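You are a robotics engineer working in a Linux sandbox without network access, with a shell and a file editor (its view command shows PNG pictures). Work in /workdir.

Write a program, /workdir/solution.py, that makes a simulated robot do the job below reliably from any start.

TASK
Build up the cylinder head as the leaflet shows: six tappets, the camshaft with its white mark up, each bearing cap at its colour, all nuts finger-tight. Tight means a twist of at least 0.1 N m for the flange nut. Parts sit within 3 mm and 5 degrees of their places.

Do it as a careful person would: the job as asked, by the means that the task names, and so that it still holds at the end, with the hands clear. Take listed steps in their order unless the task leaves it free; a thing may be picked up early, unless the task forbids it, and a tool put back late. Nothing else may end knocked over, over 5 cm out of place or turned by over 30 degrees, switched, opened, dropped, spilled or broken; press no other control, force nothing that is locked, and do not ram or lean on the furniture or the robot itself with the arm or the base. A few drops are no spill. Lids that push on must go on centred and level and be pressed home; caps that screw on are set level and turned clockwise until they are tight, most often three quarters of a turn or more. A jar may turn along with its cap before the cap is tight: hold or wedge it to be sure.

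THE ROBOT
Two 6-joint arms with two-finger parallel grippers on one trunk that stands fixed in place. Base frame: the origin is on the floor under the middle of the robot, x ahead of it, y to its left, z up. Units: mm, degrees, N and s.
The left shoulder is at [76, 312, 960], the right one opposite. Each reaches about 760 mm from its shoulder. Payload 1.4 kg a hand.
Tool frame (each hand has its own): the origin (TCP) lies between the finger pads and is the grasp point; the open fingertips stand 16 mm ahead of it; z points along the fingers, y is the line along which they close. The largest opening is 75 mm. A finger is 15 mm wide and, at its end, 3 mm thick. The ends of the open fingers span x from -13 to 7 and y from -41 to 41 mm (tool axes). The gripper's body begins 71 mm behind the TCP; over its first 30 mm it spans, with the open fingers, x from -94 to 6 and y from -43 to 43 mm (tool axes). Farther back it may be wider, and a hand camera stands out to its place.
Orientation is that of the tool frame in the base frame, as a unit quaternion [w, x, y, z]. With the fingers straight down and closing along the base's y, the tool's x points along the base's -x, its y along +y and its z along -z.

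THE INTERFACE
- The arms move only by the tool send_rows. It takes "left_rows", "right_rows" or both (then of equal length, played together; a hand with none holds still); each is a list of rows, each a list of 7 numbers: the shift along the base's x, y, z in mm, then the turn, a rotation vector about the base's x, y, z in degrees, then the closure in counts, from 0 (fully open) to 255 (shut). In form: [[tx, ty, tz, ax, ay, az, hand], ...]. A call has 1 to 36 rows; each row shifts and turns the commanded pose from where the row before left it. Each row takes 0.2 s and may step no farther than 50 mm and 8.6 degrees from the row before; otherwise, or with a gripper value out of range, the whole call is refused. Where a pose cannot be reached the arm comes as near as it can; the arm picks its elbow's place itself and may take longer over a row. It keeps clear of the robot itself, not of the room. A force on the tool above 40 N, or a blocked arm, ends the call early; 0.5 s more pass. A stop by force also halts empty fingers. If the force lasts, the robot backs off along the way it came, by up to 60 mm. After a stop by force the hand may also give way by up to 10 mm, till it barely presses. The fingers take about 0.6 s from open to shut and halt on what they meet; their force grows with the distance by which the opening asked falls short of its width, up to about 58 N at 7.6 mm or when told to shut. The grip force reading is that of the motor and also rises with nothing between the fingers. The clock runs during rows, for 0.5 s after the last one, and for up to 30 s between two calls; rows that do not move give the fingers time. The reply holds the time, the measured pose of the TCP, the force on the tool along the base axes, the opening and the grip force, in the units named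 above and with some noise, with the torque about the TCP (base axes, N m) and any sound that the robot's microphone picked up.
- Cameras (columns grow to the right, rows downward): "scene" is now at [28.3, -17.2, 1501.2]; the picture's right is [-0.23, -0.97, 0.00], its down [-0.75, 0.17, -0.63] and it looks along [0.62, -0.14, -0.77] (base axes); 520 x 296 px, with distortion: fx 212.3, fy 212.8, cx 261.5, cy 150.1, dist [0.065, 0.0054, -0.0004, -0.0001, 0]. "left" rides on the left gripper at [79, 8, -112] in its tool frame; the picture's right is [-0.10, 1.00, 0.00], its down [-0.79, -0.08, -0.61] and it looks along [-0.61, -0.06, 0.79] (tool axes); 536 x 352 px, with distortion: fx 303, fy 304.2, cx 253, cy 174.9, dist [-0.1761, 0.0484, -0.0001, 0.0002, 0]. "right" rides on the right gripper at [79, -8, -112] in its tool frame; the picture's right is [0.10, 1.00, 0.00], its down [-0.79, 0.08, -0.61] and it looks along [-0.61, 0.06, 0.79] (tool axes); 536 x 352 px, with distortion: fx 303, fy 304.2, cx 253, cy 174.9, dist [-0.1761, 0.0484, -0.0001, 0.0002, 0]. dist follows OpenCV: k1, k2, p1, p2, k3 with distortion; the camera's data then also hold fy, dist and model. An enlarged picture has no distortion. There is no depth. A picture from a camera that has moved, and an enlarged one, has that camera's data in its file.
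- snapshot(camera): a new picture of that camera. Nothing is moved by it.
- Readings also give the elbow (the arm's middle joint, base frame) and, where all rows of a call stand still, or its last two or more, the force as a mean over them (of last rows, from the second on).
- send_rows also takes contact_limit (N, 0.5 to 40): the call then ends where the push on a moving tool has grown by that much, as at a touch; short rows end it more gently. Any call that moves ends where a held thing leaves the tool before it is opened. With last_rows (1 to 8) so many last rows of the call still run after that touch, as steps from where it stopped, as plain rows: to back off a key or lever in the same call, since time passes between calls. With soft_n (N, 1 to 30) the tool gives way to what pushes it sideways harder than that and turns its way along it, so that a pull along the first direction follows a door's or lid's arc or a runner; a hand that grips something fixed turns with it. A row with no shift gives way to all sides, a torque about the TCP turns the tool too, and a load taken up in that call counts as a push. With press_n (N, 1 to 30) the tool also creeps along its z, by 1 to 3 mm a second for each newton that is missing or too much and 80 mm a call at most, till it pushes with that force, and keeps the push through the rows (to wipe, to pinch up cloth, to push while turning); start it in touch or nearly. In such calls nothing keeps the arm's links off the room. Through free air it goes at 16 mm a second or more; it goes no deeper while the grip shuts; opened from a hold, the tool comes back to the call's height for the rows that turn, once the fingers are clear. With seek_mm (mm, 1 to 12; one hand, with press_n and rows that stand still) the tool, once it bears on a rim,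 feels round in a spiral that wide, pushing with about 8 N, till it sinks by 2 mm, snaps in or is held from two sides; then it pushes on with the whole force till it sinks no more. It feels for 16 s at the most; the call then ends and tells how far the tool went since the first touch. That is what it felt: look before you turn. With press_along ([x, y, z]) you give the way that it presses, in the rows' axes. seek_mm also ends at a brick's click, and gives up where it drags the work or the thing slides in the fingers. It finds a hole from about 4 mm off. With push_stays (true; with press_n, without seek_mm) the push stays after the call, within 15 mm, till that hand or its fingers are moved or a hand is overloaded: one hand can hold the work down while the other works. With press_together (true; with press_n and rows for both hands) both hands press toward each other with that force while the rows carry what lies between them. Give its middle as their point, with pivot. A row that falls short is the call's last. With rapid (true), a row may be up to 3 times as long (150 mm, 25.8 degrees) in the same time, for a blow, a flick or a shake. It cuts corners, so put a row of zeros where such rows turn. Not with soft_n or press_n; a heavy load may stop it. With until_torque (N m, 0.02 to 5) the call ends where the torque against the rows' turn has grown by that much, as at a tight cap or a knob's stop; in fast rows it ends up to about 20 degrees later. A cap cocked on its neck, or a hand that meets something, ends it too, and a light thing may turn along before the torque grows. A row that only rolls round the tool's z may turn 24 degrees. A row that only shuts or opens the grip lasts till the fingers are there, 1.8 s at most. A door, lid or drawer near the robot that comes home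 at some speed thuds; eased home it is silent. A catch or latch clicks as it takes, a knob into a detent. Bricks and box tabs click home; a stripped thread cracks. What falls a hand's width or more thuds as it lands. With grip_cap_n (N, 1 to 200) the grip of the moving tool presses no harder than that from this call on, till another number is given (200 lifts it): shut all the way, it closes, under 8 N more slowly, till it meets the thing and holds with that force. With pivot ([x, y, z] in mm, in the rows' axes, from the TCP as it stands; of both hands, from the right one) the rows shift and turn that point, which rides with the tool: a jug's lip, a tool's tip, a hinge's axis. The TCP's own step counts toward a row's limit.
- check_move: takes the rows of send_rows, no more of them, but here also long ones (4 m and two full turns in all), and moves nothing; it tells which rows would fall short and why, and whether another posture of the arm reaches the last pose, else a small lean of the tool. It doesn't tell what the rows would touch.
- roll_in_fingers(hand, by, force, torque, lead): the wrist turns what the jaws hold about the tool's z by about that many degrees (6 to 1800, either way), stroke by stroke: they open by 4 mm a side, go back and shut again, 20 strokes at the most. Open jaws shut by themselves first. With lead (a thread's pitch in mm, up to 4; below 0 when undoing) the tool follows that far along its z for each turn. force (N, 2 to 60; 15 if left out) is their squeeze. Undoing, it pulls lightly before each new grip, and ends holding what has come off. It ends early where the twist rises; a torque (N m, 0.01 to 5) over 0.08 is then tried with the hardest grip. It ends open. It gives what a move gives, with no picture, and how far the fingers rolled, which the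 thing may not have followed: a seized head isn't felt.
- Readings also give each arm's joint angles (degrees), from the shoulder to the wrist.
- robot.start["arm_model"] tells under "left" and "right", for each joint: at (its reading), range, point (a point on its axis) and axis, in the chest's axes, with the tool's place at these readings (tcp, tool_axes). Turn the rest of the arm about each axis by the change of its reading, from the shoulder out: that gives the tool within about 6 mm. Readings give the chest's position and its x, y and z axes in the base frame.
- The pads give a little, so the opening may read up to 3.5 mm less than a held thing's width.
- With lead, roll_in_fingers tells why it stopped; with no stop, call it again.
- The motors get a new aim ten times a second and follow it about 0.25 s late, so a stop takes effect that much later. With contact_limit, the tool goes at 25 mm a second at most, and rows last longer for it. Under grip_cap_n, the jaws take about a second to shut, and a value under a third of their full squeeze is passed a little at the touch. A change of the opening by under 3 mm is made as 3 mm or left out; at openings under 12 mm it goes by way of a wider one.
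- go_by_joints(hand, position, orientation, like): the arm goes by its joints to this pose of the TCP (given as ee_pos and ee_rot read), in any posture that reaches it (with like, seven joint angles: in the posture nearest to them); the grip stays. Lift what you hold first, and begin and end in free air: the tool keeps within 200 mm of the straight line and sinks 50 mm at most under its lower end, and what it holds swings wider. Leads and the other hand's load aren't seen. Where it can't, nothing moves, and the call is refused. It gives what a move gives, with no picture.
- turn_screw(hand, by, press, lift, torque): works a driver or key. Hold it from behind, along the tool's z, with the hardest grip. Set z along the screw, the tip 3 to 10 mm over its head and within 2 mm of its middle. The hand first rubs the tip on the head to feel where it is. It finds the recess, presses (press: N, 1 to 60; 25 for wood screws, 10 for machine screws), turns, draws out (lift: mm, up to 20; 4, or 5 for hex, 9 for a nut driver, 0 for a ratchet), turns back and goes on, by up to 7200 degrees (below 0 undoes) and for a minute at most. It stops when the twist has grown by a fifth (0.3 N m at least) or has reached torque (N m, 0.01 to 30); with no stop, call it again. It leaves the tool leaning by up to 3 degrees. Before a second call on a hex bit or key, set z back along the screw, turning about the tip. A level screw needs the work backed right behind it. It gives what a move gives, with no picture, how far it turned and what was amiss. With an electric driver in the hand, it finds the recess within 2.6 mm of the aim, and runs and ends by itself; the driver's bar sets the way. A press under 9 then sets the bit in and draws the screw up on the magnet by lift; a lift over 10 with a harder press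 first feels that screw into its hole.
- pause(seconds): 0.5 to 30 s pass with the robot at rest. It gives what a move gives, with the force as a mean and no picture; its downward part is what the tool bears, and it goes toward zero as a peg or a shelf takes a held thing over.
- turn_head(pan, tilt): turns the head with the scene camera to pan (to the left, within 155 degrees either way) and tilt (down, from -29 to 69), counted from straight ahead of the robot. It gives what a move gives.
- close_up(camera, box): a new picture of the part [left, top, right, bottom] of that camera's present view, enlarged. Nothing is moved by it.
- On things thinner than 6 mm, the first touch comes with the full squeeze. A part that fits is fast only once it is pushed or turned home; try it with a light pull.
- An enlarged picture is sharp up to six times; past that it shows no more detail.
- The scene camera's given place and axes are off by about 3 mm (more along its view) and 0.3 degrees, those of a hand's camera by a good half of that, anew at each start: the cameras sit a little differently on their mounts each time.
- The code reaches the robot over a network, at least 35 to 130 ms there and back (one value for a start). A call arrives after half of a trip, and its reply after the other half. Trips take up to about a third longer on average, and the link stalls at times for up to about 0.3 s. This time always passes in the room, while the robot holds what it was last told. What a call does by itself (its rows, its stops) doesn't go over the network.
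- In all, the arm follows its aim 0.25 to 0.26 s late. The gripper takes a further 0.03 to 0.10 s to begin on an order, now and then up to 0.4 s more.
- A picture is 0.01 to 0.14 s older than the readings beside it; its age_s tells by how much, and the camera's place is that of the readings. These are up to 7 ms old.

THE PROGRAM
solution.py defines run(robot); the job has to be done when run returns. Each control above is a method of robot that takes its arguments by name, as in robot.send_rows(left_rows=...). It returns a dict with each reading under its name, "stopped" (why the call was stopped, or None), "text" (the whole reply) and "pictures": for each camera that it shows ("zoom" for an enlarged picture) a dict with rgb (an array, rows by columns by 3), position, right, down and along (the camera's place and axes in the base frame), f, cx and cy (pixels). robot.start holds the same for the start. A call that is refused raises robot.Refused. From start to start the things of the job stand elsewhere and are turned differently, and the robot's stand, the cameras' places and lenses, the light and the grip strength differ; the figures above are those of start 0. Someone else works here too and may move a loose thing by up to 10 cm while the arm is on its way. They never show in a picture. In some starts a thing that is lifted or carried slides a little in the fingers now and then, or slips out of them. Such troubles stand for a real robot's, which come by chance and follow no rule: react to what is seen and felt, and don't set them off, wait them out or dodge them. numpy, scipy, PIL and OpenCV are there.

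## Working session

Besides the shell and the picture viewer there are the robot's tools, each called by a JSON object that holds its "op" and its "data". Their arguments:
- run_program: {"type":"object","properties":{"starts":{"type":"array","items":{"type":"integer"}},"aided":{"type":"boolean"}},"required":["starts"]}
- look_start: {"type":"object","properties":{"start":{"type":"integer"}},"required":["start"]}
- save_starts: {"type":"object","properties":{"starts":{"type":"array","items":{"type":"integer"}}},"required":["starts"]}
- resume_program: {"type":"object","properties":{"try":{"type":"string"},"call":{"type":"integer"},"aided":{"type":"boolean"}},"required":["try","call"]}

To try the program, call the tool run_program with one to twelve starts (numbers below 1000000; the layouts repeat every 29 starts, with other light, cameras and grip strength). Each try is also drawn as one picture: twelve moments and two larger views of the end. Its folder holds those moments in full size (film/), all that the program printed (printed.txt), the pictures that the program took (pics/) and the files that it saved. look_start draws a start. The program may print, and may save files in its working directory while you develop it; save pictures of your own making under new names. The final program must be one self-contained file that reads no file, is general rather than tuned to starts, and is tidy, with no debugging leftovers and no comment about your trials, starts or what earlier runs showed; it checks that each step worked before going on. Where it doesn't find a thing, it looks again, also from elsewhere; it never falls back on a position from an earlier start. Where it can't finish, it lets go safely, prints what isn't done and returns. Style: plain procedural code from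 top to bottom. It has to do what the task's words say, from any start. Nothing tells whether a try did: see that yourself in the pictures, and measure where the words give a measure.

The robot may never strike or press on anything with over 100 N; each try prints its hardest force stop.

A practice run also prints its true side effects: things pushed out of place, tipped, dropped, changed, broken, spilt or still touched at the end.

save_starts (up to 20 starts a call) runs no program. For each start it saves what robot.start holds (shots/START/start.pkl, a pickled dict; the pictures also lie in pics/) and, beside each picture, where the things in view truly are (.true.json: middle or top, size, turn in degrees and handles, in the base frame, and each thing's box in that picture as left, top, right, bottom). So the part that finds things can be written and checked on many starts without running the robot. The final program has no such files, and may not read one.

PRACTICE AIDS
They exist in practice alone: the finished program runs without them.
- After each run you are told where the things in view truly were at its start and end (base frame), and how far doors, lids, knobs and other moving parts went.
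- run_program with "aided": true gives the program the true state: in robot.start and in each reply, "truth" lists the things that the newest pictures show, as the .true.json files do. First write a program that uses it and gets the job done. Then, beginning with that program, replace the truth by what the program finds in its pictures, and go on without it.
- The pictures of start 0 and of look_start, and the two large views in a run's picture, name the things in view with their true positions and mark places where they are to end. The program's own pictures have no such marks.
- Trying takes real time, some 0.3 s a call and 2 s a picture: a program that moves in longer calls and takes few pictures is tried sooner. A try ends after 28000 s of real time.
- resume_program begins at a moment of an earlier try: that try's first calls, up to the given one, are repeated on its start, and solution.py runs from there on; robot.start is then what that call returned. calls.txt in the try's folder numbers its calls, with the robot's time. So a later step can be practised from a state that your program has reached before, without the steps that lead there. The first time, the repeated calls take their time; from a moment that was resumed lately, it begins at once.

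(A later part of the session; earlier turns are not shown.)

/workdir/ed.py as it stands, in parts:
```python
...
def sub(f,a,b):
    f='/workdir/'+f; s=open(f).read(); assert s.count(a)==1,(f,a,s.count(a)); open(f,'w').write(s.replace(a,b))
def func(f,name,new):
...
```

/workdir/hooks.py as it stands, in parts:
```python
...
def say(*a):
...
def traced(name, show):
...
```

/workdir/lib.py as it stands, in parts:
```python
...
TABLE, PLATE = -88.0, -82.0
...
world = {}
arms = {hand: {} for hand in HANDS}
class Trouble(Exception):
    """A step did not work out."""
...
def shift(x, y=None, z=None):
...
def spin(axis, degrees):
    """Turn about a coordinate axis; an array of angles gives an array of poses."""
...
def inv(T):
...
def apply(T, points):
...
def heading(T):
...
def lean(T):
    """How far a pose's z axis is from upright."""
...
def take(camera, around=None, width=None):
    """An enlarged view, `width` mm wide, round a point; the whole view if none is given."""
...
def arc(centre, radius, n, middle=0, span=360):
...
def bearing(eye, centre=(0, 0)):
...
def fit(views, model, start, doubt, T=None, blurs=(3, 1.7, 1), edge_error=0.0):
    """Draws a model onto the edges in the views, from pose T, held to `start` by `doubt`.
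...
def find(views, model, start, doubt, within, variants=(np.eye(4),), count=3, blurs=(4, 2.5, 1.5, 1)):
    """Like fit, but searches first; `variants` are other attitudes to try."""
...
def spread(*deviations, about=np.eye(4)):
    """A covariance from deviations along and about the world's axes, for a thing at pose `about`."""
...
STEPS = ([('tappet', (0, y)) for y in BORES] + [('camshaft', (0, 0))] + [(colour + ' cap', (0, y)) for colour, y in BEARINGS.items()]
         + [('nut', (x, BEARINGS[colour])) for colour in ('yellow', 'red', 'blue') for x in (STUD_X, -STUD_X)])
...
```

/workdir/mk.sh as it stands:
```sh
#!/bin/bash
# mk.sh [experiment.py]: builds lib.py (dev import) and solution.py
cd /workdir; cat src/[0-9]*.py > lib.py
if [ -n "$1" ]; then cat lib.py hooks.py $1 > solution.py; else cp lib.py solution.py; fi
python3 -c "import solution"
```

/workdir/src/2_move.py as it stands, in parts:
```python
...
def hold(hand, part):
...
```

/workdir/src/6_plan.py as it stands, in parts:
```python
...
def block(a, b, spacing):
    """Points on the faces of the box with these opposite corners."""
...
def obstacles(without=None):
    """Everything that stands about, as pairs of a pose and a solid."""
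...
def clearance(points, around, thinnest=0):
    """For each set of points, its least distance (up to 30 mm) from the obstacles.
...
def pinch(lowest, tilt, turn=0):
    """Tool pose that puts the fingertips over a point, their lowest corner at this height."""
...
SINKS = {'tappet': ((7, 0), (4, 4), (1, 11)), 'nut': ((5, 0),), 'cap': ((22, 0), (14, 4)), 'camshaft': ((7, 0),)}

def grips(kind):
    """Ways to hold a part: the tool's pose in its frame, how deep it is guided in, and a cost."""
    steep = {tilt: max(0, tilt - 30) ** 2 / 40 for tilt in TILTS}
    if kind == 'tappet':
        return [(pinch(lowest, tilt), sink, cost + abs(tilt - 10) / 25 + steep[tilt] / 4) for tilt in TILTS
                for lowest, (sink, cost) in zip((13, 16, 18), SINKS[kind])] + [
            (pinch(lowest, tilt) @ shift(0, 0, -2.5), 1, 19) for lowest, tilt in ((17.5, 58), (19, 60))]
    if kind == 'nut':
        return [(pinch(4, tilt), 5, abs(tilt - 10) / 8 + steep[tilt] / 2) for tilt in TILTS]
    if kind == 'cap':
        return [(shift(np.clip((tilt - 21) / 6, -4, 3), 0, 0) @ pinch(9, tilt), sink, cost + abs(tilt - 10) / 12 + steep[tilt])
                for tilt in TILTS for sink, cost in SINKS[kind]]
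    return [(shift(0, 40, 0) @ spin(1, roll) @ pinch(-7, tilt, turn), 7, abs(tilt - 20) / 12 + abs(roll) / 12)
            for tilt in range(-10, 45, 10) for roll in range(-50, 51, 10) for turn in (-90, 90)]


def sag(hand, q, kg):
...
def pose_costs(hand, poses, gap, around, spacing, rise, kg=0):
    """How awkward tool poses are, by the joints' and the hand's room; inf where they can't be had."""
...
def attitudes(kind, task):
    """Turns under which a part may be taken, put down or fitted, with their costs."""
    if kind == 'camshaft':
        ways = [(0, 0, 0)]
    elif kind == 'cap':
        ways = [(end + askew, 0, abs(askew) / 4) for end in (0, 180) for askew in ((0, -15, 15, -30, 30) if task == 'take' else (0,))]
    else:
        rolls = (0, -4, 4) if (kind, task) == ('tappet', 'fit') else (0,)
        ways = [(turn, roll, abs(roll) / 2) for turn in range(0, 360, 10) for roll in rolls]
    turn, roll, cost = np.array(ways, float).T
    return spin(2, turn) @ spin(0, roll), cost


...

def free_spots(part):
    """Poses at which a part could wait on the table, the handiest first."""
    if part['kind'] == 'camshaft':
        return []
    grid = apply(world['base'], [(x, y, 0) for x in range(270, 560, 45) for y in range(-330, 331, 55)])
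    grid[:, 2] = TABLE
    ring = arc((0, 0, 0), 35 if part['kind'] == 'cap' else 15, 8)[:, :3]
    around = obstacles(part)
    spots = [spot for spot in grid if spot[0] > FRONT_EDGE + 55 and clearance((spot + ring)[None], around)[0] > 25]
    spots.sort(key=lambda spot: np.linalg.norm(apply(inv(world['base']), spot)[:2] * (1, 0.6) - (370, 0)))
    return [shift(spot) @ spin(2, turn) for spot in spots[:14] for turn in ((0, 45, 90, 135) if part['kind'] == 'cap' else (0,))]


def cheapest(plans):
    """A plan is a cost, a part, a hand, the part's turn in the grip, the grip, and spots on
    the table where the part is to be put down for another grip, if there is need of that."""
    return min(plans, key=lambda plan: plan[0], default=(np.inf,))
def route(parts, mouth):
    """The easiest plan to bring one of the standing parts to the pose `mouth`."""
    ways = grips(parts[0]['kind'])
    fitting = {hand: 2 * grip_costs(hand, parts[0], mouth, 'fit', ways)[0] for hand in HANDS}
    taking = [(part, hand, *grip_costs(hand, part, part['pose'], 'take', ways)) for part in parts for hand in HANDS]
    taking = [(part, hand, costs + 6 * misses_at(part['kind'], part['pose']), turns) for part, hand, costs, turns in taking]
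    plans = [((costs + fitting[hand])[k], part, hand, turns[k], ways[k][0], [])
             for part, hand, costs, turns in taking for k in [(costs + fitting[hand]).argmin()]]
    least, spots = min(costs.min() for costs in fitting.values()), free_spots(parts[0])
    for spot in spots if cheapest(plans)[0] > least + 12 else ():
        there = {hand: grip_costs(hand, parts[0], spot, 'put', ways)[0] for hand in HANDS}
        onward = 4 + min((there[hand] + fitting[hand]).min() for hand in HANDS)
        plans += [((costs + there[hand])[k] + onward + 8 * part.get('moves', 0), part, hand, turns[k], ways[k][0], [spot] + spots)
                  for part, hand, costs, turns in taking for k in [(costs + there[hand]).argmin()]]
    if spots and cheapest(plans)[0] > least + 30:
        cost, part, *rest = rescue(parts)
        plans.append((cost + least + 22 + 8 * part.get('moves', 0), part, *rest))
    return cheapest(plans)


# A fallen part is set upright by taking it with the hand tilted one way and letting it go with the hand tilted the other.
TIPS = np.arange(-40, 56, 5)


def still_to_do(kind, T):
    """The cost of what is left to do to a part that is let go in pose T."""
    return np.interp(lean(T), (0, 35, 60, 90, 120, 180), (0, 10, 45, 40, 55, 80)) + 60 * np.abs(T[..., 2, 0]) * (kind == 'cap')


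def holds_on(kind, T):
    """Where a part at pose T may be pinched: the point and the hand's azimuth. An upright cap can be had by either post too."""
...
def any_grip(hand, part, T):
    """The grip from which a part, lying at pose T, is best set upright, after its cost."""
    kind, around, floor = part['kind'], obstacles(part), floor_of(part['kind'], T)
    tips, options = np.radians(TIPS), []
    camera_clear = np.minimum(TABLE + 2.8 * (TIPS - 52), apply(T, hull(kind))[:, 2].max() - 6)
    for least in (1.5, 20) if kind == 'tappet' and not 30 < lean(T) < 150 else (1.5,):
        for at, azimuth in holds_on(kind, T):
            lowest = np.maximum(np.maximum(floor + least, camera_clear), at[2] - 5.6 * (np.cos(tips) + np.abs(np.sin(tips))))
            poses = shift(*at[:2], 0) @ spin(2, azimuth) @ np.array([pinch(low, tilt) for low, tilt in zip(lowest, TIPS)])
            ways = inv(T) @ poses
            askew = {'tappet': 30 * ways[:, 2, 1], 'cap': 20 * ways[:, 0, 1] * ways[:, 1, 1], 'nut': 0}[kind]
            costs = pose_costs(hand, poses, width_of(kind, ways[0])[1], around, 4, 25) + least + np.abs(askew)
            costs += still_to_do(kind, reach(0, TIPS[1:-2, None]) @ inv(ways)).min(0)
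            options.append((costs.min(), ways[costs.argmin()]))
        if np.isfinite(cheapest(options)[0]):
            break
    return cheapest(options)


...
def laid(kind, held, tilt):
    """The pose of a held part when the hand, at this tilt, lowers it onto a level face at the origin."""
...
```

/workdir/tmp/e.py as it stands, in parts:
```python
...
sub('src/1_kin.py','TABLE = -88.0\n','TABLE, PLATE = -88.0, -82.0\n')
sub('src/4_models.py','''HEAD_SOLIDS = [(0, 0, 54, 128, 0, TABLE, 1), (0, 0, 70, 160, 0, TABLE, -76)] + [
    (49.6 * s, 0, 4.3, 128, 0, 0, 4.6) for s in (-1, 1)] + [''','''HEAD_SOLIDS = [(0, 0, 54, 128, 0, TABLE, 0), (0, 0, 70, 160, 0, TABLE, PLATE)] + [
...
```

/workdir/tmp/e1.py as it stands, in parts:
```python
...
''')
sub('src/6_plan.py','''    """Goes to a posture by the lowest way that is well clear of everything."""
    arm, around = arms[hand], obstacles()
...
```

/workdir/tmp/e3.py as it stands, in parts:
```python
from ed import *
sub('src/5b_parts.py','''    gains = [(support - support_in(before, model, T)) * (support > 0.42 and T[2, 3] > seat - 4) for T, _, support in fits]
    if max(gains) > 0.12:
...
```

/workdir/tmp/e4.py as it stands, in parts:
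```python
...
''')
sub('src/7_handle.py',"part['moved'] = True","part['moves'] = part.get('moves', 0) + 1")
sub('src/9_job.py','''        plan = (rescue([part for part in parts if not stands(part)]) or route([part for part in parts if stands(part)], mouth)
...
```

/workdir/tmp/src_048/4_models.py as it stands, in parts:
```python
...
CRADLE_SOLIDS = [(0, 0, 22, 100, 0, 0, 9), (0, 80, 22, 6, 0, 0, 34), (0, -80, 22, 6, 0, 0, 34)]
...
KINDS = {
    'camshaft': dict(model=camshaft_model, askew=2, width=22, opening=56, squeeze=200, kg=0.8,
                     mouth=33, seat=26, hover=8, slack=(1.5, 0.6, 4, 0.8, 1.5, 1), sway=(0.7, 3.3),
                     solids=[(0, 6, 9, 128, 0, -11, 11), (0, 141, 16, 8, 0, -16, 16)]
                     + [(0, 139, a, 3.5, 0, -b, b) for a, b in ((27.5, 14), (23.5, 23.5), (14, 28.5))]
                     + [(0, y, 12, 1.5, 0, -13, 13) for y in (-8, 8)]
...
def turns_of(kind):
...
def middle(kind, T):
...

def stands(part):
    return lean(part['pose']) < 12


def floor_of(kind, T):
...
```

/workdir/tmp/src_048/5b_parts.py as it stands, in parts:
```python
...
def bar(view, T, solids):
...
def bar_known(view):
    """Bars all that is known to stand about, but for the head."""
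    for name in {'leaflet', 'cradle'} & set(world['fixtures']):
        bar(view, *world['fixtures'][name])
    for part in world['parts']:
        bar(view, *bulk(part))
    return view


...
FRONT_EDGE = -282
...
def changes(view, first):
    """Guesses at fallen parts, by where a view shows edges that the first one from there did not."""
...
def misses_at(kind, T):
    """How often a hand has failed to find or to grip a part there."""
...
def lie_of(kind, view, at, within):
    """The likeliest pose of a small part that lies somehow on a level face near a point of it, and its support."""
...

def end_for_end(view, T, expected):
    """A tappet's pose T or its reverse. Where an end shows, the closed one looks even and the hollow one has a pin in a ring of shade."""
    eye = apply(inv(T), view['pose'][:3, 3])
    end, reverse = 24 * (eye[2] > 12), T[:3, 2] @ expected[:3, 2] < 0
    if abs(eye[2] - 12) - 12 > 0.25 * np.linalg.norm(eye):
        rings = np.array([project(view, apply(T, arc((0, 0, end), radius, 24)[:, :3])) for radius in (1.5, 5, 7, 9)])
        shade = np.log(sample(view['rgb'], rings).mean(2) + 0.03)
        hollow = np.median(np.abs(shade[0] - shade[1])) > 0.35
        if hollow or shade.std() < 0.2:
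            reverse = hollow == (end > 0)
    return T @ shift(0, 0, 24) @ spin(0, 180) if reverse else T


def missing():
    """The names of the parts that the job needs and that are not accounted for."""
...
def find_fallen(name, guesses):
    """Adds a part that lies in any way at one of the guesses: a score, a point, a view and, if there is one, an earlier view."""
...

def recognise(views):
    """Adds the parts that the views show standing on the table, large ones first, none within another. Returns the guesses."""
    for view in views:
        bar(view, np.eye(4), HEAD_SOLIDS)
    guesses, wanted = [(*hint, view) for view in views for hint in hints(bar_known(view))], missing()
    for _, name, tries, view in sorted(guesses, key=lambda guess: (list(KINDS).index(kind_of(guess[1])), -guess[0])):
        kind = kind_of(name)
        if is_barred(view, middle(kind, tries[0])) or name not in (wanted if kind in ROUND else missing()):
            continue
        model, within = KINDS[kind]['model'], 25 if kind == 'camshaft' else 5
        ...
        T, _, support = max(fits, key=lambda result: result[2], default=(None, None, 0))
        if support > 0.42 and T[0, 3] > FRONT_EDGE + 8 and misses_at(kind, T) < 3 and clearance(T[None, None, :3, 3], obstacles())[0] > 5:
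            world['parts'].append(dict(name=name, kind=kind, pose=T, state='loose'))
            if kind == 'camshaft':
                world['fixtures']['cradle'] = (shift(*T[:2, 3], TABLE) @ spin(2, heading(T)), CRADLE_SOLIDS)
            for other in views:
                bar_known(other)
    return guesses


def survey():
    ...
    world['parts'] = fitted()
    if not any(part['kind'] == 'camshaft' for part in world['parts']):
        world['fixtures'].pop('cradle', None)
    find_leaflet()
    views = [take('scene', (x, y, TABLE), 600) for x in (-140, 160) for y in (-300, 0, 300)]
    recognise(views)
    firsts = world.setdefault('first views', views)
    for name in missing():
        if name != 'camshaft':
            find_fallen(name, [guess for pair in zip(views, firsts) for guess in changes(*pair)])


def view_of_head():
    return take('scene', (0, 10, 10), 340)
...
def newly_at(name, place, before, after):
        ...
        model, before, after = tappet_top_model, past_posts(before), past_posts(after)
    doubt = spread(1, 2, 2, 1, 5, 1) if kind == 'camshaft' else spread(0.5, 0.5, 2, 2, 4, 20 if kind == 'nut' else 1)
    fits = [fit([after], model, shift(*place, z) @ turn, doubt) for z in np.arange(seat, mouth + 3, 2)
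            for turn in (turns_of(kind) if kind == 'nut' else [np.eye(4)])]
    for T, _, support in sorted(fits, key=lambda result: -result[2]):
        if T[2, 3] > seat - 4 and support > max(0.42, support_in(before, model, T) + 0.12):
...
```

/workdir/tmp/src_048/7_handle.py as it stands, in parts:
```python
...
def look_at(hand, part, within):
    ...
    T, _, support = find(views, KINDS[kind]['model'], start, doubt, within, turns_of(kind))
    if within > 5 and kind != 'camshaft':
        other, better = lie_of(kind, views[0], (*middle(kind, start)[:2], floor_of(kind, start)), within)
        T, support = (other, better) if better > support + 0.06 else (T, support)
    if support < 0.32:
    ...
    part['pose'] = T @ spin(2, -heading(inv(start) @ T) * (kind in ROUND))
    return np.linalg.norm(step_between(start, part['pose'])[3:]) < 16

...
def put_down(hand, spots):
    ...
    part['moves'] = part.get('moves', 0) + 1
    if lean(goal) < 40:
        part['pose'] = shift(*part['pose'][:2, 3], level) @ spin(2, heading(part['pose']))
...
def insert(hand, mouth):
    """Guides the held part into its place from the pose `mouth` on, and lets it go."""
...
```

```bash
cd /workdir && cat exp_r.py exp_p.py; cat > tmp/e2.py <<'E'
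import sys; sys.path.insert(0,'/workdir')
from ed import *
sub('src/4_models.py',"width=22, opening=56,","width=22, opening=48,")
sub('src/4_models.py','''def stands(part):''','''SHAFT_ON_TABLE = shift(0, 0, 20.3) @ spin(0, 3)


def stands(part):''')
sub('src/5b_parts.py','''def end_for_end(''','''def any_roll(views, poses, within):
    """The likeliest pose of a camshaft that lies near one of the poses, rolled in any way, and its support."""
    fits = [find(views, camshaft_model, T @ roll, spread(within, within, 10, 5, 15, 4, about=roll), within, count=2, blurs=(5, 3, 1.7, 1))
            for T in poses for roll in spin(1, np.arange(0, 360, 30))]
    T, _, support = max(fits, key=lambda result: result[2])
    return T, support


def end_for_end(''')
sub('src/5b_parts.py','''    for name in {'leaflet', 'cradle'} & set(world['fixtures']):
        bar(view, *world['fixtures'][name])
''','''    for name in {'leaflet', 'cradle'} & set(world['fixtures']):
        if name == 'leaflet' or 'camshaft' not in missing():
            bar(view, *world['fixtures'][name])
''')
sub('src/5b_parts.py','''        if support > 0.42 and T[0, 3] > FRONT_EDGE + 8 and misses_at(kind, T) < 3 and clearance(T[None, None, :3, 3], obstacles())[0] > 5:
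            world['parts'].append(dict(name=name, kind=kind, pose=T, state='loose'))
            if kind == 'camshaft':
                world['fixtures']['cradle'] = (shift(*T[:2, 3], TABLE) @ spin(2, heading(T)), CRADLE_SOLIDS)
''','''        if kind == 'camshaft':
            fallen, better = any_roll([view], [shift(0, 0, -35) @ T @ SHAFT_ON_TABLE for T in tries], 30)
            if better > support + 0.05:
                T, support = fallen, better
            elif support > 0.42:
                world['fixtures']['cradle'] = (shift(*T[:2, 3], TABLE) @ spin(2, heading(T)), CRADLE_SOLIDS)
        if support > 0.42 and (kind == 'camshaft' or T[0, 3] > FRONT_EDGE + 8 and misses_at(kind, T) < 3
                               and clearance(T[None, None, :3, 3], obstacles())[0] > 5):
            world['parts'].append(dict(name=name, kind=kind, pose=T, state='loose'))
''')
sub('src/5b_parts.py','''    if not any(part['kind'] == 'camshaft' for part in world['parts']):
        world['fixtures'].pop('cradle', None)
''','')
sub('src/5b_parts.py','''    for name in missing():
        if name != 'camshaft':
            find_fallen(name, [guess for pair in zip(views, firsts) for guess in changes(*pair)])
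''','''    for name in missing():
        if name == 'camshaft':
            find_shaft_on_head()
        else:
            find_fallen(name, [guess for pair in zip(views, firsts) for guess in changes(*pair)])
''')
sub('src/5b_parts.py','''def recognise(views):''','''def find_shaft_on_head():
    """Adds a camshaft that has fallen across the head."""
    poses = [shift(x, 0, 32) @ spin(2, turn) for x in (0, -45) for turn in (-24, -8, 8, 24)]
    T, support = any_roll([take('scene', (0, 0, 0), 450)], poses, 30)
    if support > 0.5:
        world['parts'].append(dict(name='camshaft', kind='camshaft', pose=T, state='loose'))


def recognise(views):''')
sub('src/5b_parts.py','''    doubt = spread(1, 2, 2, 1, 5, 1) if kind == 'camshaft' else spread(0.5, 0.5, 2, 2, 4, 20 if kind == 'nut' else 1)
    fits = [fit([after], model, shift(*place, z) @ turn, doubt) for z in np.arange(seat, mouth + 3, 2)
            for turn in (turns_of(kind) if kind == 'nut' else [np.eye(4)])]
''','''    doubt = spread(1, 2, 2, 1, 5, 1) if kind == 'camshaft' else spread(0.5, 0.5, 2, 2, 4, 20 if kind == 'nut' else 1)
    turns = {'nut': turns_of(kind), 'camshaft': spin(1, np.arange(0, 360, 20))}.get(kind, [np.eye(4)])
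    fits = [fit([after], model, shift(*place, z) @ turn, doubt) for z in np.arange(seat, mouth + 3, 2) for turn in turns]
''')
sub('src/7_handle.py','''    if within > 5 and kind != 'camshaft':
        other, better = lie_of(kind, views[0], (*middle(kind, start)[:2], floor_of(kind, start)), within)
''','''    if within > 5:
        other, better = (any_roll(views, [start], within) if kind == 'camshaft' else
                         lie_of(kind, views[0], (*middle(kind, start)[:2], floor_of(kind, start)), within))
''')
sub('src/7_handle.py',"part['pose'])[3:]) < 16","part['pose'])[3:]) < (9 if kind == 'camshaft' else 16)")
sub('src/7_handle.py',"    if lean(goal) < 40:","    if lean(goal) < 40 and part['kind'] != 'camshaft':")
func('src/6_plan.py','grips','''
def grips(kind):
    """Ways to hold a part: the tool's pose in its frame, how deep it is guided in, and a cost."""
    steep = {tilt: max(0, tilt - 30) ** 2 / 40 for tilt in TILTS}
    if kind == 'tappet':
        return [(pinch(lowest, tilt), sink, cost + abs(tilt - 10) / 25 + steep[tilt] / 4) for tilt in TILTS
                for lowest, (sink, cost) in zip((13, 16, 18), SINKS[kind])] + [
            (pinch(lowest, tilt) @ shift(0, 0, -2.5), 1, 19) for lowest, tilt in ((17.5, 58), (19, 60))]
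    if kind == 'nut':
        return [(pinch(4, tilt), 5, abs(tilt - 10) / 8 + steep[tilt] / 2) for tilt in TILTS]
    if kind == 'cap':
        return [(shift(np.clip((tilt - 21) / 6, -4, 3), 0, 0) @ pinch(9, tilt), sink, cost + abs(tilt - 10) / 12 + steep[tilt])
                for tilt in TILTS for sink, cost in SINKS[kind]]
    return [(shift(0, 40, 0) @ spin(1, roll) @ pinch(-7, tilt, turn), 7, abs(tilt - 20) / 12 + abs(roll) / 12)
            for tilt in range(-10, 45, 10) for roll in range(-50, 51, 10) for turn in (-90, 90)]
''')
func('src/6_plan.py','free_spots','''
def free_spots(part):
    """Poses at which a part could wait on the table, the handiest first."""
    grid = [(x, y, 0) for x in range(270, 560, 45) for y in range(-330, 331, 55)]
    grid = apply(world['base'], sorted(grid, key=lambda spot: np.hypot(spot[0] - 370, 0.6 * spot[1]))) * (1, 1, 0) + (0, 0, TABLE)
    turns = {'cap': range(0, 180, 45), 'camshaft': range(0, 360, 30)}.get(part['kind'], [0])
    outline = arc((0, 0, 0), 35 if part['kind'] == 'cap' else 15, 8)[:, :3]
    if part['kind'] == 'camshaft':
        outline = block((-10, -122, 0), (10, 149, 0), 15)
    around, spots = obstacles(part), []
    for spot in grid[grid[:, 0] > FRONT_EDGE + 55]:
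        poses = shift(spot) @ spin(2, turns)
        points = apply(poses, outline)
        spots += list(poses[(clearance(points, around) > 25) & (points[..., 0].min(1) > FRONT_EDGE + 20)])
    return spots[:14 * len(turns)]
''')
sub('src/6_plan.py',"    for spot in spots if cheapest(plans)[0] > least + 12 else ():","    for spot in spots if cheapest(plans)[0] > least + 12 and parts[0]['kind'] != 'camshaft' else ():")
sub('src/6_plan.py','''# A fallen part is set upright by taking it with the hand tilted one way and letting it go with the hand tilted the other.
''','''# A fallen part is set upright by taking it with the hand tilted one way and letting it go with the hand tilted the other.
# The camshaft is rolled in the same way, in the sense in which its far lobes need not climb over their noses.
''')
sub('src/6_plan.py','''    """The cost of what is left to do to a part that is let go in pose T."""
''','''    """The cost of what is left to do to a part that is let go in pose T."""
    if kind == 'camshaft':
        roll = np.degrees(np.arctan2(-T[..., 2, 0], T[..., 2, 2]))
        return np.abs((45 - roll) % 360 - 45) / 2 + 8 * (1 - T[..., 1, 1])
''')
sub('src/6_plan.py','''    tips, options = np.radians(TIPS), []
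''','''    if kind == 'camshaft':
        ways = np.array([spin(1, side) @ grip for side in (0, 120, 240) for grip, _, _ in grips(kind)])
        costs = pose_costs(hand, T @ ways, KINDS[kind]['opening'], around, 6, 25, KINDS[kind]['kg'])
        costs += still_to_do(kind, spin(1, (-30, 0, 30))[:, None] @ inv(spin(1, np.degrees(np.arctan2(*rolled(ways)))))).min(0)
        return costs.min(), ways[costs.argmin()]
    tips, options = np.radians(TIPS), []
''')
E
echo
```

```text
_pick = pick
rng = np.random.default_rng(int(time.time() * 1000) % 100000)
def pick(hand, part, turn, grip):
    r = _pick(hand, part, turn, grip)
    if r and world.pop('drop', False):
        at = held_pose(hand)[:2, 3]
        goal = shift(*(np.array([-130, 0.4 * at[1]]) - at) * rng.uniform(0.3, 0.8), rng.uniform(50, 110)) @ tool_pose(hand)
        q = joints_for(hand, goal)
        if joint_room(q) > 3: travel(hand, q)
        else: lift(hand, 80)
        say('NOTE drop at', held_pose(hand)[:3, 3].round()); hold(hand, None)
        set_fingers(hand, arms[hand]['gap'] + 8); world['robot'].pause(seconds=2); set_fingers(hand, 0)
        raise Trouble('forced slip')
    return r
def tighten(part): pass
_seated = is_seated
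def is_seated(part, w): return part['kind'] == 'nut' or _seated(part, w)
def run(robot):
    wake(robot); get_ready()
    for k in (0, 1, 2, 8, 9, 10, 11, 14):
        world['drop'] = True
        try: install(*STEPS[k])
        except Trouble as e: print('Giving up', e); make_safe()
        survey()
STEPS[:] = [('camshaft', (0, 0)), ('red cap', (0, 80))]
```

```bash
cd /workdir && python3 - <<'E'
s=open('tmp/e2.py').read()
i=s.index("sub('src/6_plan.py','''    tips, options = np.radians(TIPS), []")
s=s[:i]+'''
sub('src/6_plan.py',"""    tips, options = np.radians(TIPS), []
""","""    if kind == 'camshaft':
        ways, costs = zip(*[(grip, cost + still_to_do(kind, spin(1, np.array((-30, 0, 30)) - roll)).min())
                            for roll in range(0, 360, 10) for grip, cost in shaft_holds(roll)])
        costs += pose_costs(hand, T @ np.array(ways), KINDS[kind]['opening'], around, 6, 25, KINDS[kind]['kg'])
        return costs.min(), ways[costs.argmin()]
    tips, options = np.radians(TIPS), []
""")
sub('src/6_plan.py',"        costs += pose_costs(hand, T @ np.array(ways), KINDS[kind]['opening'], around, 6, 25, KINDS[kind]['kg'])","        costs = pose_costs(hand, T @ np.array(ways), KINDS[kind]['opening'], around, 6, 25, KINDS[kind]['kg']) + costs")
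sub('src/6_plan.py',"""    return [(shift(0, 40, 0) @ spin(1, roll) @ pinch(-7, tilt, turn), 7, abs(tilt - 20) / 12 + abs(roll) / 12)
            for tilt in range(-10, 45, 10) for roll in range(-50, 51, 10) for turn in (-90, 90)]
""","""    return [(grip, 7, cost + abs(roll) / 12) for roll in range(-50, 51, 10) for grip, cost in shaft_holds(roll)]
""")
sub('src/6_plan.py','def grips(kind):',\'\'\'def shaft_holds(roll):
    """Tool poses at the camshaft's point of balance, this far round from its mark, with their costs."""
    return [(shift(0, 40, 0) @ spin(1, roll) @ pinch(-7, tilt, turn), abs(tilt - 20) / 12) for tilt in range(-10, 45, 10) for turn in (-90, 90)]


def grips(kind):\'\'\')
sub('src/6_plan.py',"""    lies = np.array([np.eye(4)] + [laid(kind, held, tilt) for tilt in TIPS] * bool(spots))
""","""    lies = SHAFT_ON_TABLE @ spin(1, np.arange(0, 360, 10)) if kind == 'camshaft' else np.array([np.eye(4)] + [laid(kind, held, tilt) for tilt in TIPS])
""")
sub('src/6_plan.py',"""obstacles(), 6, 25)
        costs += still_to_do(kind, lies) +""","""obstacles(), 6, 25, KINDS[kind]['kg'])
        costs += still_to_do(kind, poses) +""")
sub('src/9_job.py',"upright = [part for part in parts if stands(part)]","upright = [part for part in parts if stands(part) or part['kind'] == 'camshaft']")
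'''
open('tmp/e2.py','w').write(s)
E
python3 tmp/e2.py && ./mk.sh && cat tmp/feas.py | head -40; K=camshaft,nut E=0,1 C=250 ./py tmp/r.py 0 6 15 21 22 20
```

```text
from dv import *
import time,sys,os
HEADS=[(625,-50),(525,-100),(475,0),(525,0),(525,50),(575,0),(575,0),(525,-100),(475,-50),(475,-50),(475,0),(475,-150),(525,0),(475,-50),(475,-50),(575,-50),(475,-50),(525,-100),(475,0),(525,-50),(425,-100),(525,100),(525,0),(525,-100),(475,-50),(475,-50),(525,-100),(525,50),(475,-150)]
HID={8:(105,61),13:(126,67),20:(110,34),21:(102,76)}
def startview(s):
    p=pickle.load(open(f'/workdir/shots/{s}/start.pkl','rb'))['pictures']['scene']
    K=np.array([[p['f'],0,p['cx']],[0,p['fy'],p['cy']],[0,0,1]]); K2=np.array([[2*p['f'],0,2*p['cx']],[0,2*p['f'],2*p['cy']],[0,0,1]])
    m=cv2.initUndistortRectifyMap(K,np.array(p['dist']),None,K2,(1040,592),cv2.CV_32FC1)
    return finish(dict(camera='scene',f=2*p['f'],centre=K2[:2,2],rgb=cv2.remap(np.asarray(p['rgb']),*m,cv2.INTER_CUBIC),pose=world['base']@camera_in_base(p)))
LF=pickle.load(open('tmp/lf.pkl','rb')) if os.path.exists('tmp/lf.pkl') else {}
def setup(s):
    world.update(base=shift(-HEADS[s][0],-HEADS[s][1],-829),parts=[],misses=[],failures=[])
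    world['fixtures']={'robot':(world['base'],ROBOT_SOLIDS)}
    if s not in LF:
        lib.take=lambda *a:startview(s); find_leaflet(); LF[s]=world['fixtures'].get('leaflet'); pickle.dump(LF,open('tmp/lf.pkl','wb'))
    world['fixtures']['leaflet']=LF[s] or (shift(170,0,TABLE),LEAFLET_SOLIDS)
    for h,a in arms.items(): a.update(errors=ERROR_MEAN*0,load=0,part=None,mount=shift(79,0,-112))
    for t in truths(s):
        k=[k for k in ('camshaft','tappet','nut','cap') if k in t['name']]
        if k:
            k=k[0]; p=apply(world['base'],t['centre']); world['parts'].append(dict(kind=k,name=k,state='loose',pose=shift(p[0],p[1],TABLE+35*(k=='camshaft'))@spin(2,t['yaw']+{'cap':90,'camshaft':90}.get(k,0))@shift(0,-14*(k=='camshaft'),0)))
            if k=='camshaft': world['fixtures']['cradle']=(shift(*world['parts'][-1]['pose'][:2,3],TABLE)@spin(2,t['yaw']+90),CRADLE_SOLIDS)
    if sum(p['kind']=='tappet' for p in world['parts'])<6: world['parts'].append(dict(kind='tappet',name='tappet',state='loose',pose=shift(*HID.get(s,(110,55)),TABLE)))
def tilt_of(T): return round(np.degrees(np.arctan2(-T[2,0],-T[2,2])))
if __name__=='__main__':
    for s in range(29):
        setup(s); print(s,HEADS[s],LF[s] and six(LF[s][0])[[0,1,5]].round(),[sum(k in t['name'] for t in truths(s)) for k in KINDS],end=' | ')
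        if s%4==3: print()
0 (625, -50) e 0  tap: cam: r30@0(12 q55) cap: nut: r50@20/60 r38@20/60 l50@-19/60 l45@-30/60 r50[q44]@20/60 l20>r38@20/60 5s
6 (575, 0) e 0  tap: cam: l20@0 cap: nut: r45@29/60 l38@-30/60 l38@-19/50 l30@-19/50 r38@20/60 r38@20/120 4s
15 (575, -50) e 0  tap: cam: r30@0 cap: nut: r38@20/60 r38@29/120 l45@-30/40 l38@-30/50 r45@20/60 l20>r30@20/120 5s
21 (525, 100) e 0  tap: cam: l30@0 cap: nut: l30@-19/120 l20@-19/120 l30@-10/120 l20@-19/60 l38@-30/60 l30@-30/120 5s
22 (525, 0) e 0  tap: cam: l20@0 cap: nut: r38@29/60 l30@-30/120 l30@-19/120 l20@-30/60 r30@20/120 r38@29/120 5s
20 (425, -100) e 0  tap: cam: r20@0 cap: nut: r10@29/120 r10@29/120 r20@40/60 l20@-40/60 r10@20/120 l-20>r10@20/120 10s
```

```bash
cd /workdir && cat > exp_s.py <<'E'

STEPS[:] = [('camshaft', (0, 0))]
drops = [1]
_rows_for = rows_for
def rows_for(hand, commands):
    rows = _rows_for(hand, commands)
    part = arms[hand]['part']
    if part and drops and len(rows) >= 11:
        drops.pop(); rng = np.random.default_rng(int(abs(world['robot'].start['right_ee_pos'][0] * 10 + world['robot'].start['left_ee_pos'][1] * 10)))
        k = int(rng.uniform(0.0, 0.6) * len(rows)); say('NOTE drop from row', k, 'of', len(rows))
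        for r in rows[k:]: r[6] = 130
        world['dropped'] = True
    return rows
_send2 = send
def send(hand, commands, **k):
    try: _send2(hand, commands, **k)
    finally:
        if world.pop('dropped', False):
            hold(hand, None); raise Trouble('forced slip')
def missing():
    full = ['tappet'] * 6 + ['camshaft'] + ['red cap', 'yellow cap', 'blue cap'] + ['nut'] * 6
    return list(Counter(full) - Counter(part['name'] for part in world['parts']))
traced('any_roll', lambda r, v, p, w: (v[0]['n'], round(r[1], 2), r[0][:3, 3].round(), 'az', round(bearing(r[0][:2, 1]) - 90), 'pitch', round(np.degrees(np.arcsin(r[0][2, 1]))), 'roll', round(np.degrees(np.arctan2(-r[0][2, 0], r[0][2, 2])))))
E
./mk.sh exp_s.py
```

```text
(no output)
```

{"op": "run_program", "data": {"starts": [180,2,12,20]}}

```text
start 180: the program ran to its end; ended at 489 s after 299 calls; force stops 1, the hardest at 43 N; side effects: none; picture: runs/057_start180/film.png
truly, at the start (base frame, mm): bucket tappet middle [451.0, 193.0, 752.0], turned 149.0 degrees; bucket tappet middle [562.0, 229.0, 752.0], turned -88.0 degrees; bucket tappet middle [678.0, 215.0, 752.0], turned -63.0 degrees; bucket tappet middle [508.0, 209.0, 752.0], turned -64.0 degrees; camshaft middle [359.0, -151.0, 775.0], turned -95.0 degrees; red-marked bearing cap middle [515.0, -256.0, 749.0], turned 107.0 degrees; yellow-marked bearing cap middle [746.0, -396.0, 749.0], turned 127.0 degrees; blue-marked bearing cap middle [619.0, -226.0, 749.0], turned 126.0 degrees; flange nut middle [350.0, 167.0, 745.0], turned -79.0 degrees; flange nut middle [382.0, 205.0, 745.0], turned -88.0 degrees; flange nut middle [342.0, 218.0, 745.0], turned -37.0 degrees; flange nut middle [406.0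, 65.0, 745.0], turned -103.0 degrees; flange nut middle [457.0, 242.0, 745.0], turned -28.0 degrees; flange nut middle [526.0, 354.0, 745.0], turned -153.0 degrees; camshaft cradle middle [358.0, -164.0, 757.0], turned -95.0 degrees
truly, at the end (base frame, mm): bucket tappet middle [451.0, 193.0, 752.0], turned 149.0 degrees; bucket tappet middle [562.0, 229.0, 752.0], turned -88.0 degrees; bucket tappet middle [552.0, 310.0, 752.0], turned 32.0 degrees; bucket tappet middle [678.0, 215.0, 752.0], turned -63.0 degrees; bucket tappet middle [508.0, 209.0, 752.0], turned -64.0 degrees; bucket tappet middle [588.0, 380.0, 752.0], turned -109.0 degrees; camshaft middle [575.0, 13.0, 855.0], turned -90.0 degrees; red-marked bearing cap middle [516.0, -256.0, 749.0], turned 107.0 degrees; yellow-marked bearing cap middle [746.0, -396.0, 749.0], turned 127.0 degrees; blue-marked bearing cap middle [619.0, -226.0, 749.0], turned 126.0 degrees; flange nut middle [350.0, 167.0, 745.0], turned -79.0 degrees; flange nut middle [382.0, 205.0, 745.0], turned -88.0 degrees; flange nut middle [342.0, 218.0, 745.0], turned -37.0 degrees; flange nut middle [406.0, 65.0, 745.0], turned -103.0 degrees; flange nut middle [457.0, 242.0, 745.0], turned -28.0 degrees; flange nut middle [526.0, 354.0, 745.0], turned -153.0 degrees
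At the camshaft: forced slip
At the camshaft: the right arm did not get there: stopped in row 3 (right hand): the force on the tool passed its limit at 43 N (the readings are from after the stop); the commanded pose is now the measured one
The head is built up and all nuts are tight.

start 2: the program ran to its end; ended at 436 s after 295 calls; force stops 0; side effects: none; picture: runs/057_start2/film.png
truly, at the start (base frame, mm): bucket tappet middle [380.0, 216.0, 752.0], turned -10.0 degrees; bucket tappet middle [391.0, 313.0, 752.0], turned -40.0 degrees; bucket tappet middle [323.0, 373.0, 752.0], turned 35.0 degrees; bucket tappet middle [429.0, 257.0, 752.0], turned -99.0 degrees; bucket tappet middle [588.0, 260.0, 752.0], turned 17.0 degrees; bucket tappet middle [505.0, 313.0, 752.0], turned 106.0 degrees; camshaft middle [266.0, -230.0, 775.0], turned -97.0 degrees; red-marked bearing cap middle [459.0, -261.0, 749.0], turned -144.0 degrees; yellow-marked bearing cap middle [611.0, -363.0, 749.0], turned 130.0 degrees; blue-marked bearing cap middle [535.0, -219.0, 749.0], turned 164.0 degrees; flange nut middle [278.0, 191.0, 745.0], turned -119.0 degrees; flange nut middle [270.0, 261.0, 745.0], turned -46.0 degrees; flange nut middle [250.0, 357.0, 745.0], turned 82.0 degrees; flange nut middle [237.0, 129.0, 745.0], turned -69.0 degrees; flange nut middle [328.0, 210.0, 745.0], turned 6.0 degrees; flange nut middle [302.0, 312.0, 745.0], turned -121.0 degrees
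truly, at the end (base frame, mm): bucket tappet middle [380.0, 216.0, 752.0], turned -10.0 degrees; bucket tappet middle [391.0, 313.0, 752.0], turned -40.0 degrees; bucket tappet middle [323.0, 373.0, 752.0], turned 35.0 degrees; bucket tappet middle [429.0, 257.0, 752.0], turned -99.0 degrees; bucket tappet middle [588.0, 260.0, 752.0], turned 17.0 degrees; bucket tappet middle [505.0, 313.0, 752.0], turned 106.0 degrees; camshaft middle [475.0, 13.0, 855.0], turned -90.0 degrees; red-marked bearing cap middle [467.0, -256.0, 749.0], turned -156.0 degrees; yellow-marked bearing cap middle [611.0, -363.0, 749.0], turned 130.0 degrees; blue-marked bearing cap middle [535.0, -219.0, 749.0], turned 164.0 degrees; flange nut middle [278.0, 191.0, 745.0], turned -119.0 degrees; flange nut middle [270.0, 261.0, 745.0], turned -46.0 degrees; flange nut middle [250.0, 357.0, 745.0], turned 82.0 degrees; flange nut middle [237.0, 129.0, 745.0], turned -69.0 degrees; flange nut middle [328.0, 210.0, 745.0], turned 6.0 degrees; flange nut middle [302.0, 312.0, 745.0], turned -121.0 degrees
At the camshaft: forced slip
At the camshaft: the fingers have missed the camshaft
At the camshaft: the fingers do not get round the camshaft
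The head is built up and all nuts are tight.

start 12: the program ran to its end; ended at 494 s after 331 calls; force stops 0; side effects: none; picture: runs/057_start12/film.png
truly, at the start (base frame, mm): bucket tappet middle [396.0, 158.0, 752.0], turned -35.0 degrees; bucket tappet middle [487.0, 259.0, 752.0], turned -10.0 degrees; bucket tappet middle [544.0, 256.0, 752.0], turned 25.0 degrees; bucket tappet middle [525.0, 201.0, 752.0], turned -169.0 degrees; bucket tappet middle [612.0, 230.0, 752.0], turned -69.0 degrees; bucket tappet middle [535.0, 344.0, 752.0], turned 161.0 degrees; camshaft middle [421.0, -314.0, 775.0], turned -95.0 degrees; red-marked bearing cap middle [602.0, -332.0, 749.0], turned -113.0 degrees; yellow-marked bearing cap middle [555.0, -406.0, 749.0], turned -40.0 degrees; blue-marked bearing cap middle [573.0, -223.0, 749.0], turned -12.0 degrees; flange nut middle [328.0, 191.0, 745.0], turned -86.0 degrees; flange nut middle [334.0, 150.0, 745.0], turned -40.0 degrees; flange nut middle [373.0, 394.0, 745.0], turned 145.0 degrees; flange nut middle [296.0, 23.0, 745.0], turned -128.0 degrees; flange nut middle [311.0, 111.0, 745.0], turned 130.0 degrees; flange nut middle [345.0, 299.0, 745.0], turned -176.0 degrees
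truly, at the end (base frame, mm): bucket tappet middle [396.0, 158.0, 752.0], turned -35.0 degrees; bucket tappet middle [487.0, 259.0, 752.0], turned -10.0 degrees; bucket tappet middle [544.0, 256.0, 752.0], turned 25.0 degrees; bucket tappet middle [525.0, 201.0, 752.0], turned -169.0 degrees; bucket tappet middle [612.0, 230.0, 752.0], turned -69.0 degrees; bucket tappet middle [535.0, 344.0, 752.0], turned 161.0 degrees; camshaft middle [545.0, -232.0, 805.0], turned -94.0 degrees; red-marked bearing cap middle [602.0, -332.0, 749.0], turned -113.0 degrees; yellow-marked bearing cap middle [555.0, -406.0, 749.0], turned -40.0 degrees; blue-marked bearing cap middle [573.0, -223.0, 749.0], turned -12.0 degrees; flange nut middle [328.0, 191.0, 745.0], turned -86.0 degrees; flange nut middle [334.0, 150.0, 745.0], turned -40.0 degrees; flange nut middle [373.0, 394.0, 745.0], turned 145.0 degrees; flange nut middle [296.0, 23.0, 745.0], turned -128.0 degrees; flange nut middle [311.0, 111.0, 745.0], turned 130.0 degrees; flange nut middle [345.0, 299.0, 745.0], turned -176.0 degrees
At the camshaft: forced slip
At the camshaft: the camshaft is not where it was
At the camshaft: the camshaft is not where it was
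At the camshaft: the camshaft is not where it was
At the camshaft: the camshaft is not where it was
At the camshaft: no hand can bring the camshaft to its place
At the camshaft: no hand can bring the camshaft to its place
At the camshaft: no hand can bring the camshaft to its place
At the camshaft: no hand can bring the camshaft to its place
At the camshaft: no hand can bring the camshaft to its place
At the camshaft: no hand can bring the camshaft to its place
At the camshaft: no hand can bring the camshaft to its place
At the camshaft: no hand can bring the camshaft to its place
At the camshaft: no hand can bring the camshaft to its place
At the camshaft: no hand can bring the camshaft to its place
At the camshaft: no hand can bring the camshaft to its place
Giving up: the camshaft could not be fitted
Not done: the camshaft at (0, 0) on the head

start 20: the program ran to its end; ended at 132 s after 104 calls; force stops 0; side effects: none; picture: runs/057_start20/film.png
truly, at the start (base frame, mm): bucket tappet middle [312.0, 22.0, 752.0], turned -106.0 degrees; bucket tappet middle [515.0, 145.0, 752.0], turned -108.0 degrees; bucket tappet middle [371.0, 288.0, 752.0], turned -179.0 degrees; bucket tappet middle [535.0, -66.0, 752.0], turned 167.0 degrees; bucket tappet middle [556.0, 244.0, 752.0], turned 64.0 degrees; bucket tappet middle [506.0, 256.0, 752.0], turned 69.0 degrees; camshaft middle [234.0, -358.0, 775.0], turned -105.0 degrees; red-marked bearing cap middle [473.0, -354.0, 749.0], turned -125.0 degrees; yellow-marked bearing cap middle [482.0, -434.0, 749.0], turned -63.0 degrees; blue-marked bearing cap middle [345.0, -336.0, 749.0], turned 0.0 degrees; flange nut middle [303.0, 142.0, 745.0], turned -117.0 degrees; flange nut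 middle [281.0, 82.0, 745.0], turned -165.0 degrees; flange nut middle [258.0, 303.0, 745.0], turned -179.0 degrees; flange nut middle [223.0, 10.0, 745.0], turned 29.0 degrees; flange nut middle [232.0, 118.0, 745.0], turned 97.0 degrees; flange nut middle [386.0, 220.0, 745.0], turned 60.0 degrees
truly, at the end (base frame, mm): bucket tappet middle [312.0, 22.0, 752.0], turned -106.0 degrees; bucket tappet middle [515.0, 145.0, 752.0], turned -108.0 degrees; bucket tappet middle [371.0, 288.0, 752.0], turned -179.0 degrees; bucket tappet middle [535.0, -66.0, 752.0], turned 167.0 degrees; bucket tappet middle [556.0, 244.0, 752.0], turned 64.0 degrees; bucket tappet middle [506.0, 256.0, 752.0], turned 69.0 degrees; camshaft middle [425.0, -86.0, 855.0], turned -90.0 degrees; red-marked bearing cap middle [473.0, -354.0, 749.0], turned -125.0 degrees; yellow-marked bearing cap middle [482.0, -434.0, 749.0], turned -63.0 degrees; blue-marked bearing cap middle [345.0, -336.0, 749.0], turned 0.0 degrees; flange nut middle [303.0, 142.0, 745.0], turned -117.0 degrees; flange nut middle [281.0, 82.0, 745.0], turned -165.0 degrees; flange nut middle [258.0, 303.0, 745.0], turned -179.0 degrees; flange nut middle [223.0, 10.0, 745.0], turned 29.0 degrees; flange nut middle [232.0, 118.0, 745.0], turned 97.0 degrees; flange nut middle [386.0, 220.0, 745.0], turned 60.0 degrees
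At the camshaft: forced slip
The head is built up and all nuts are tight.
```

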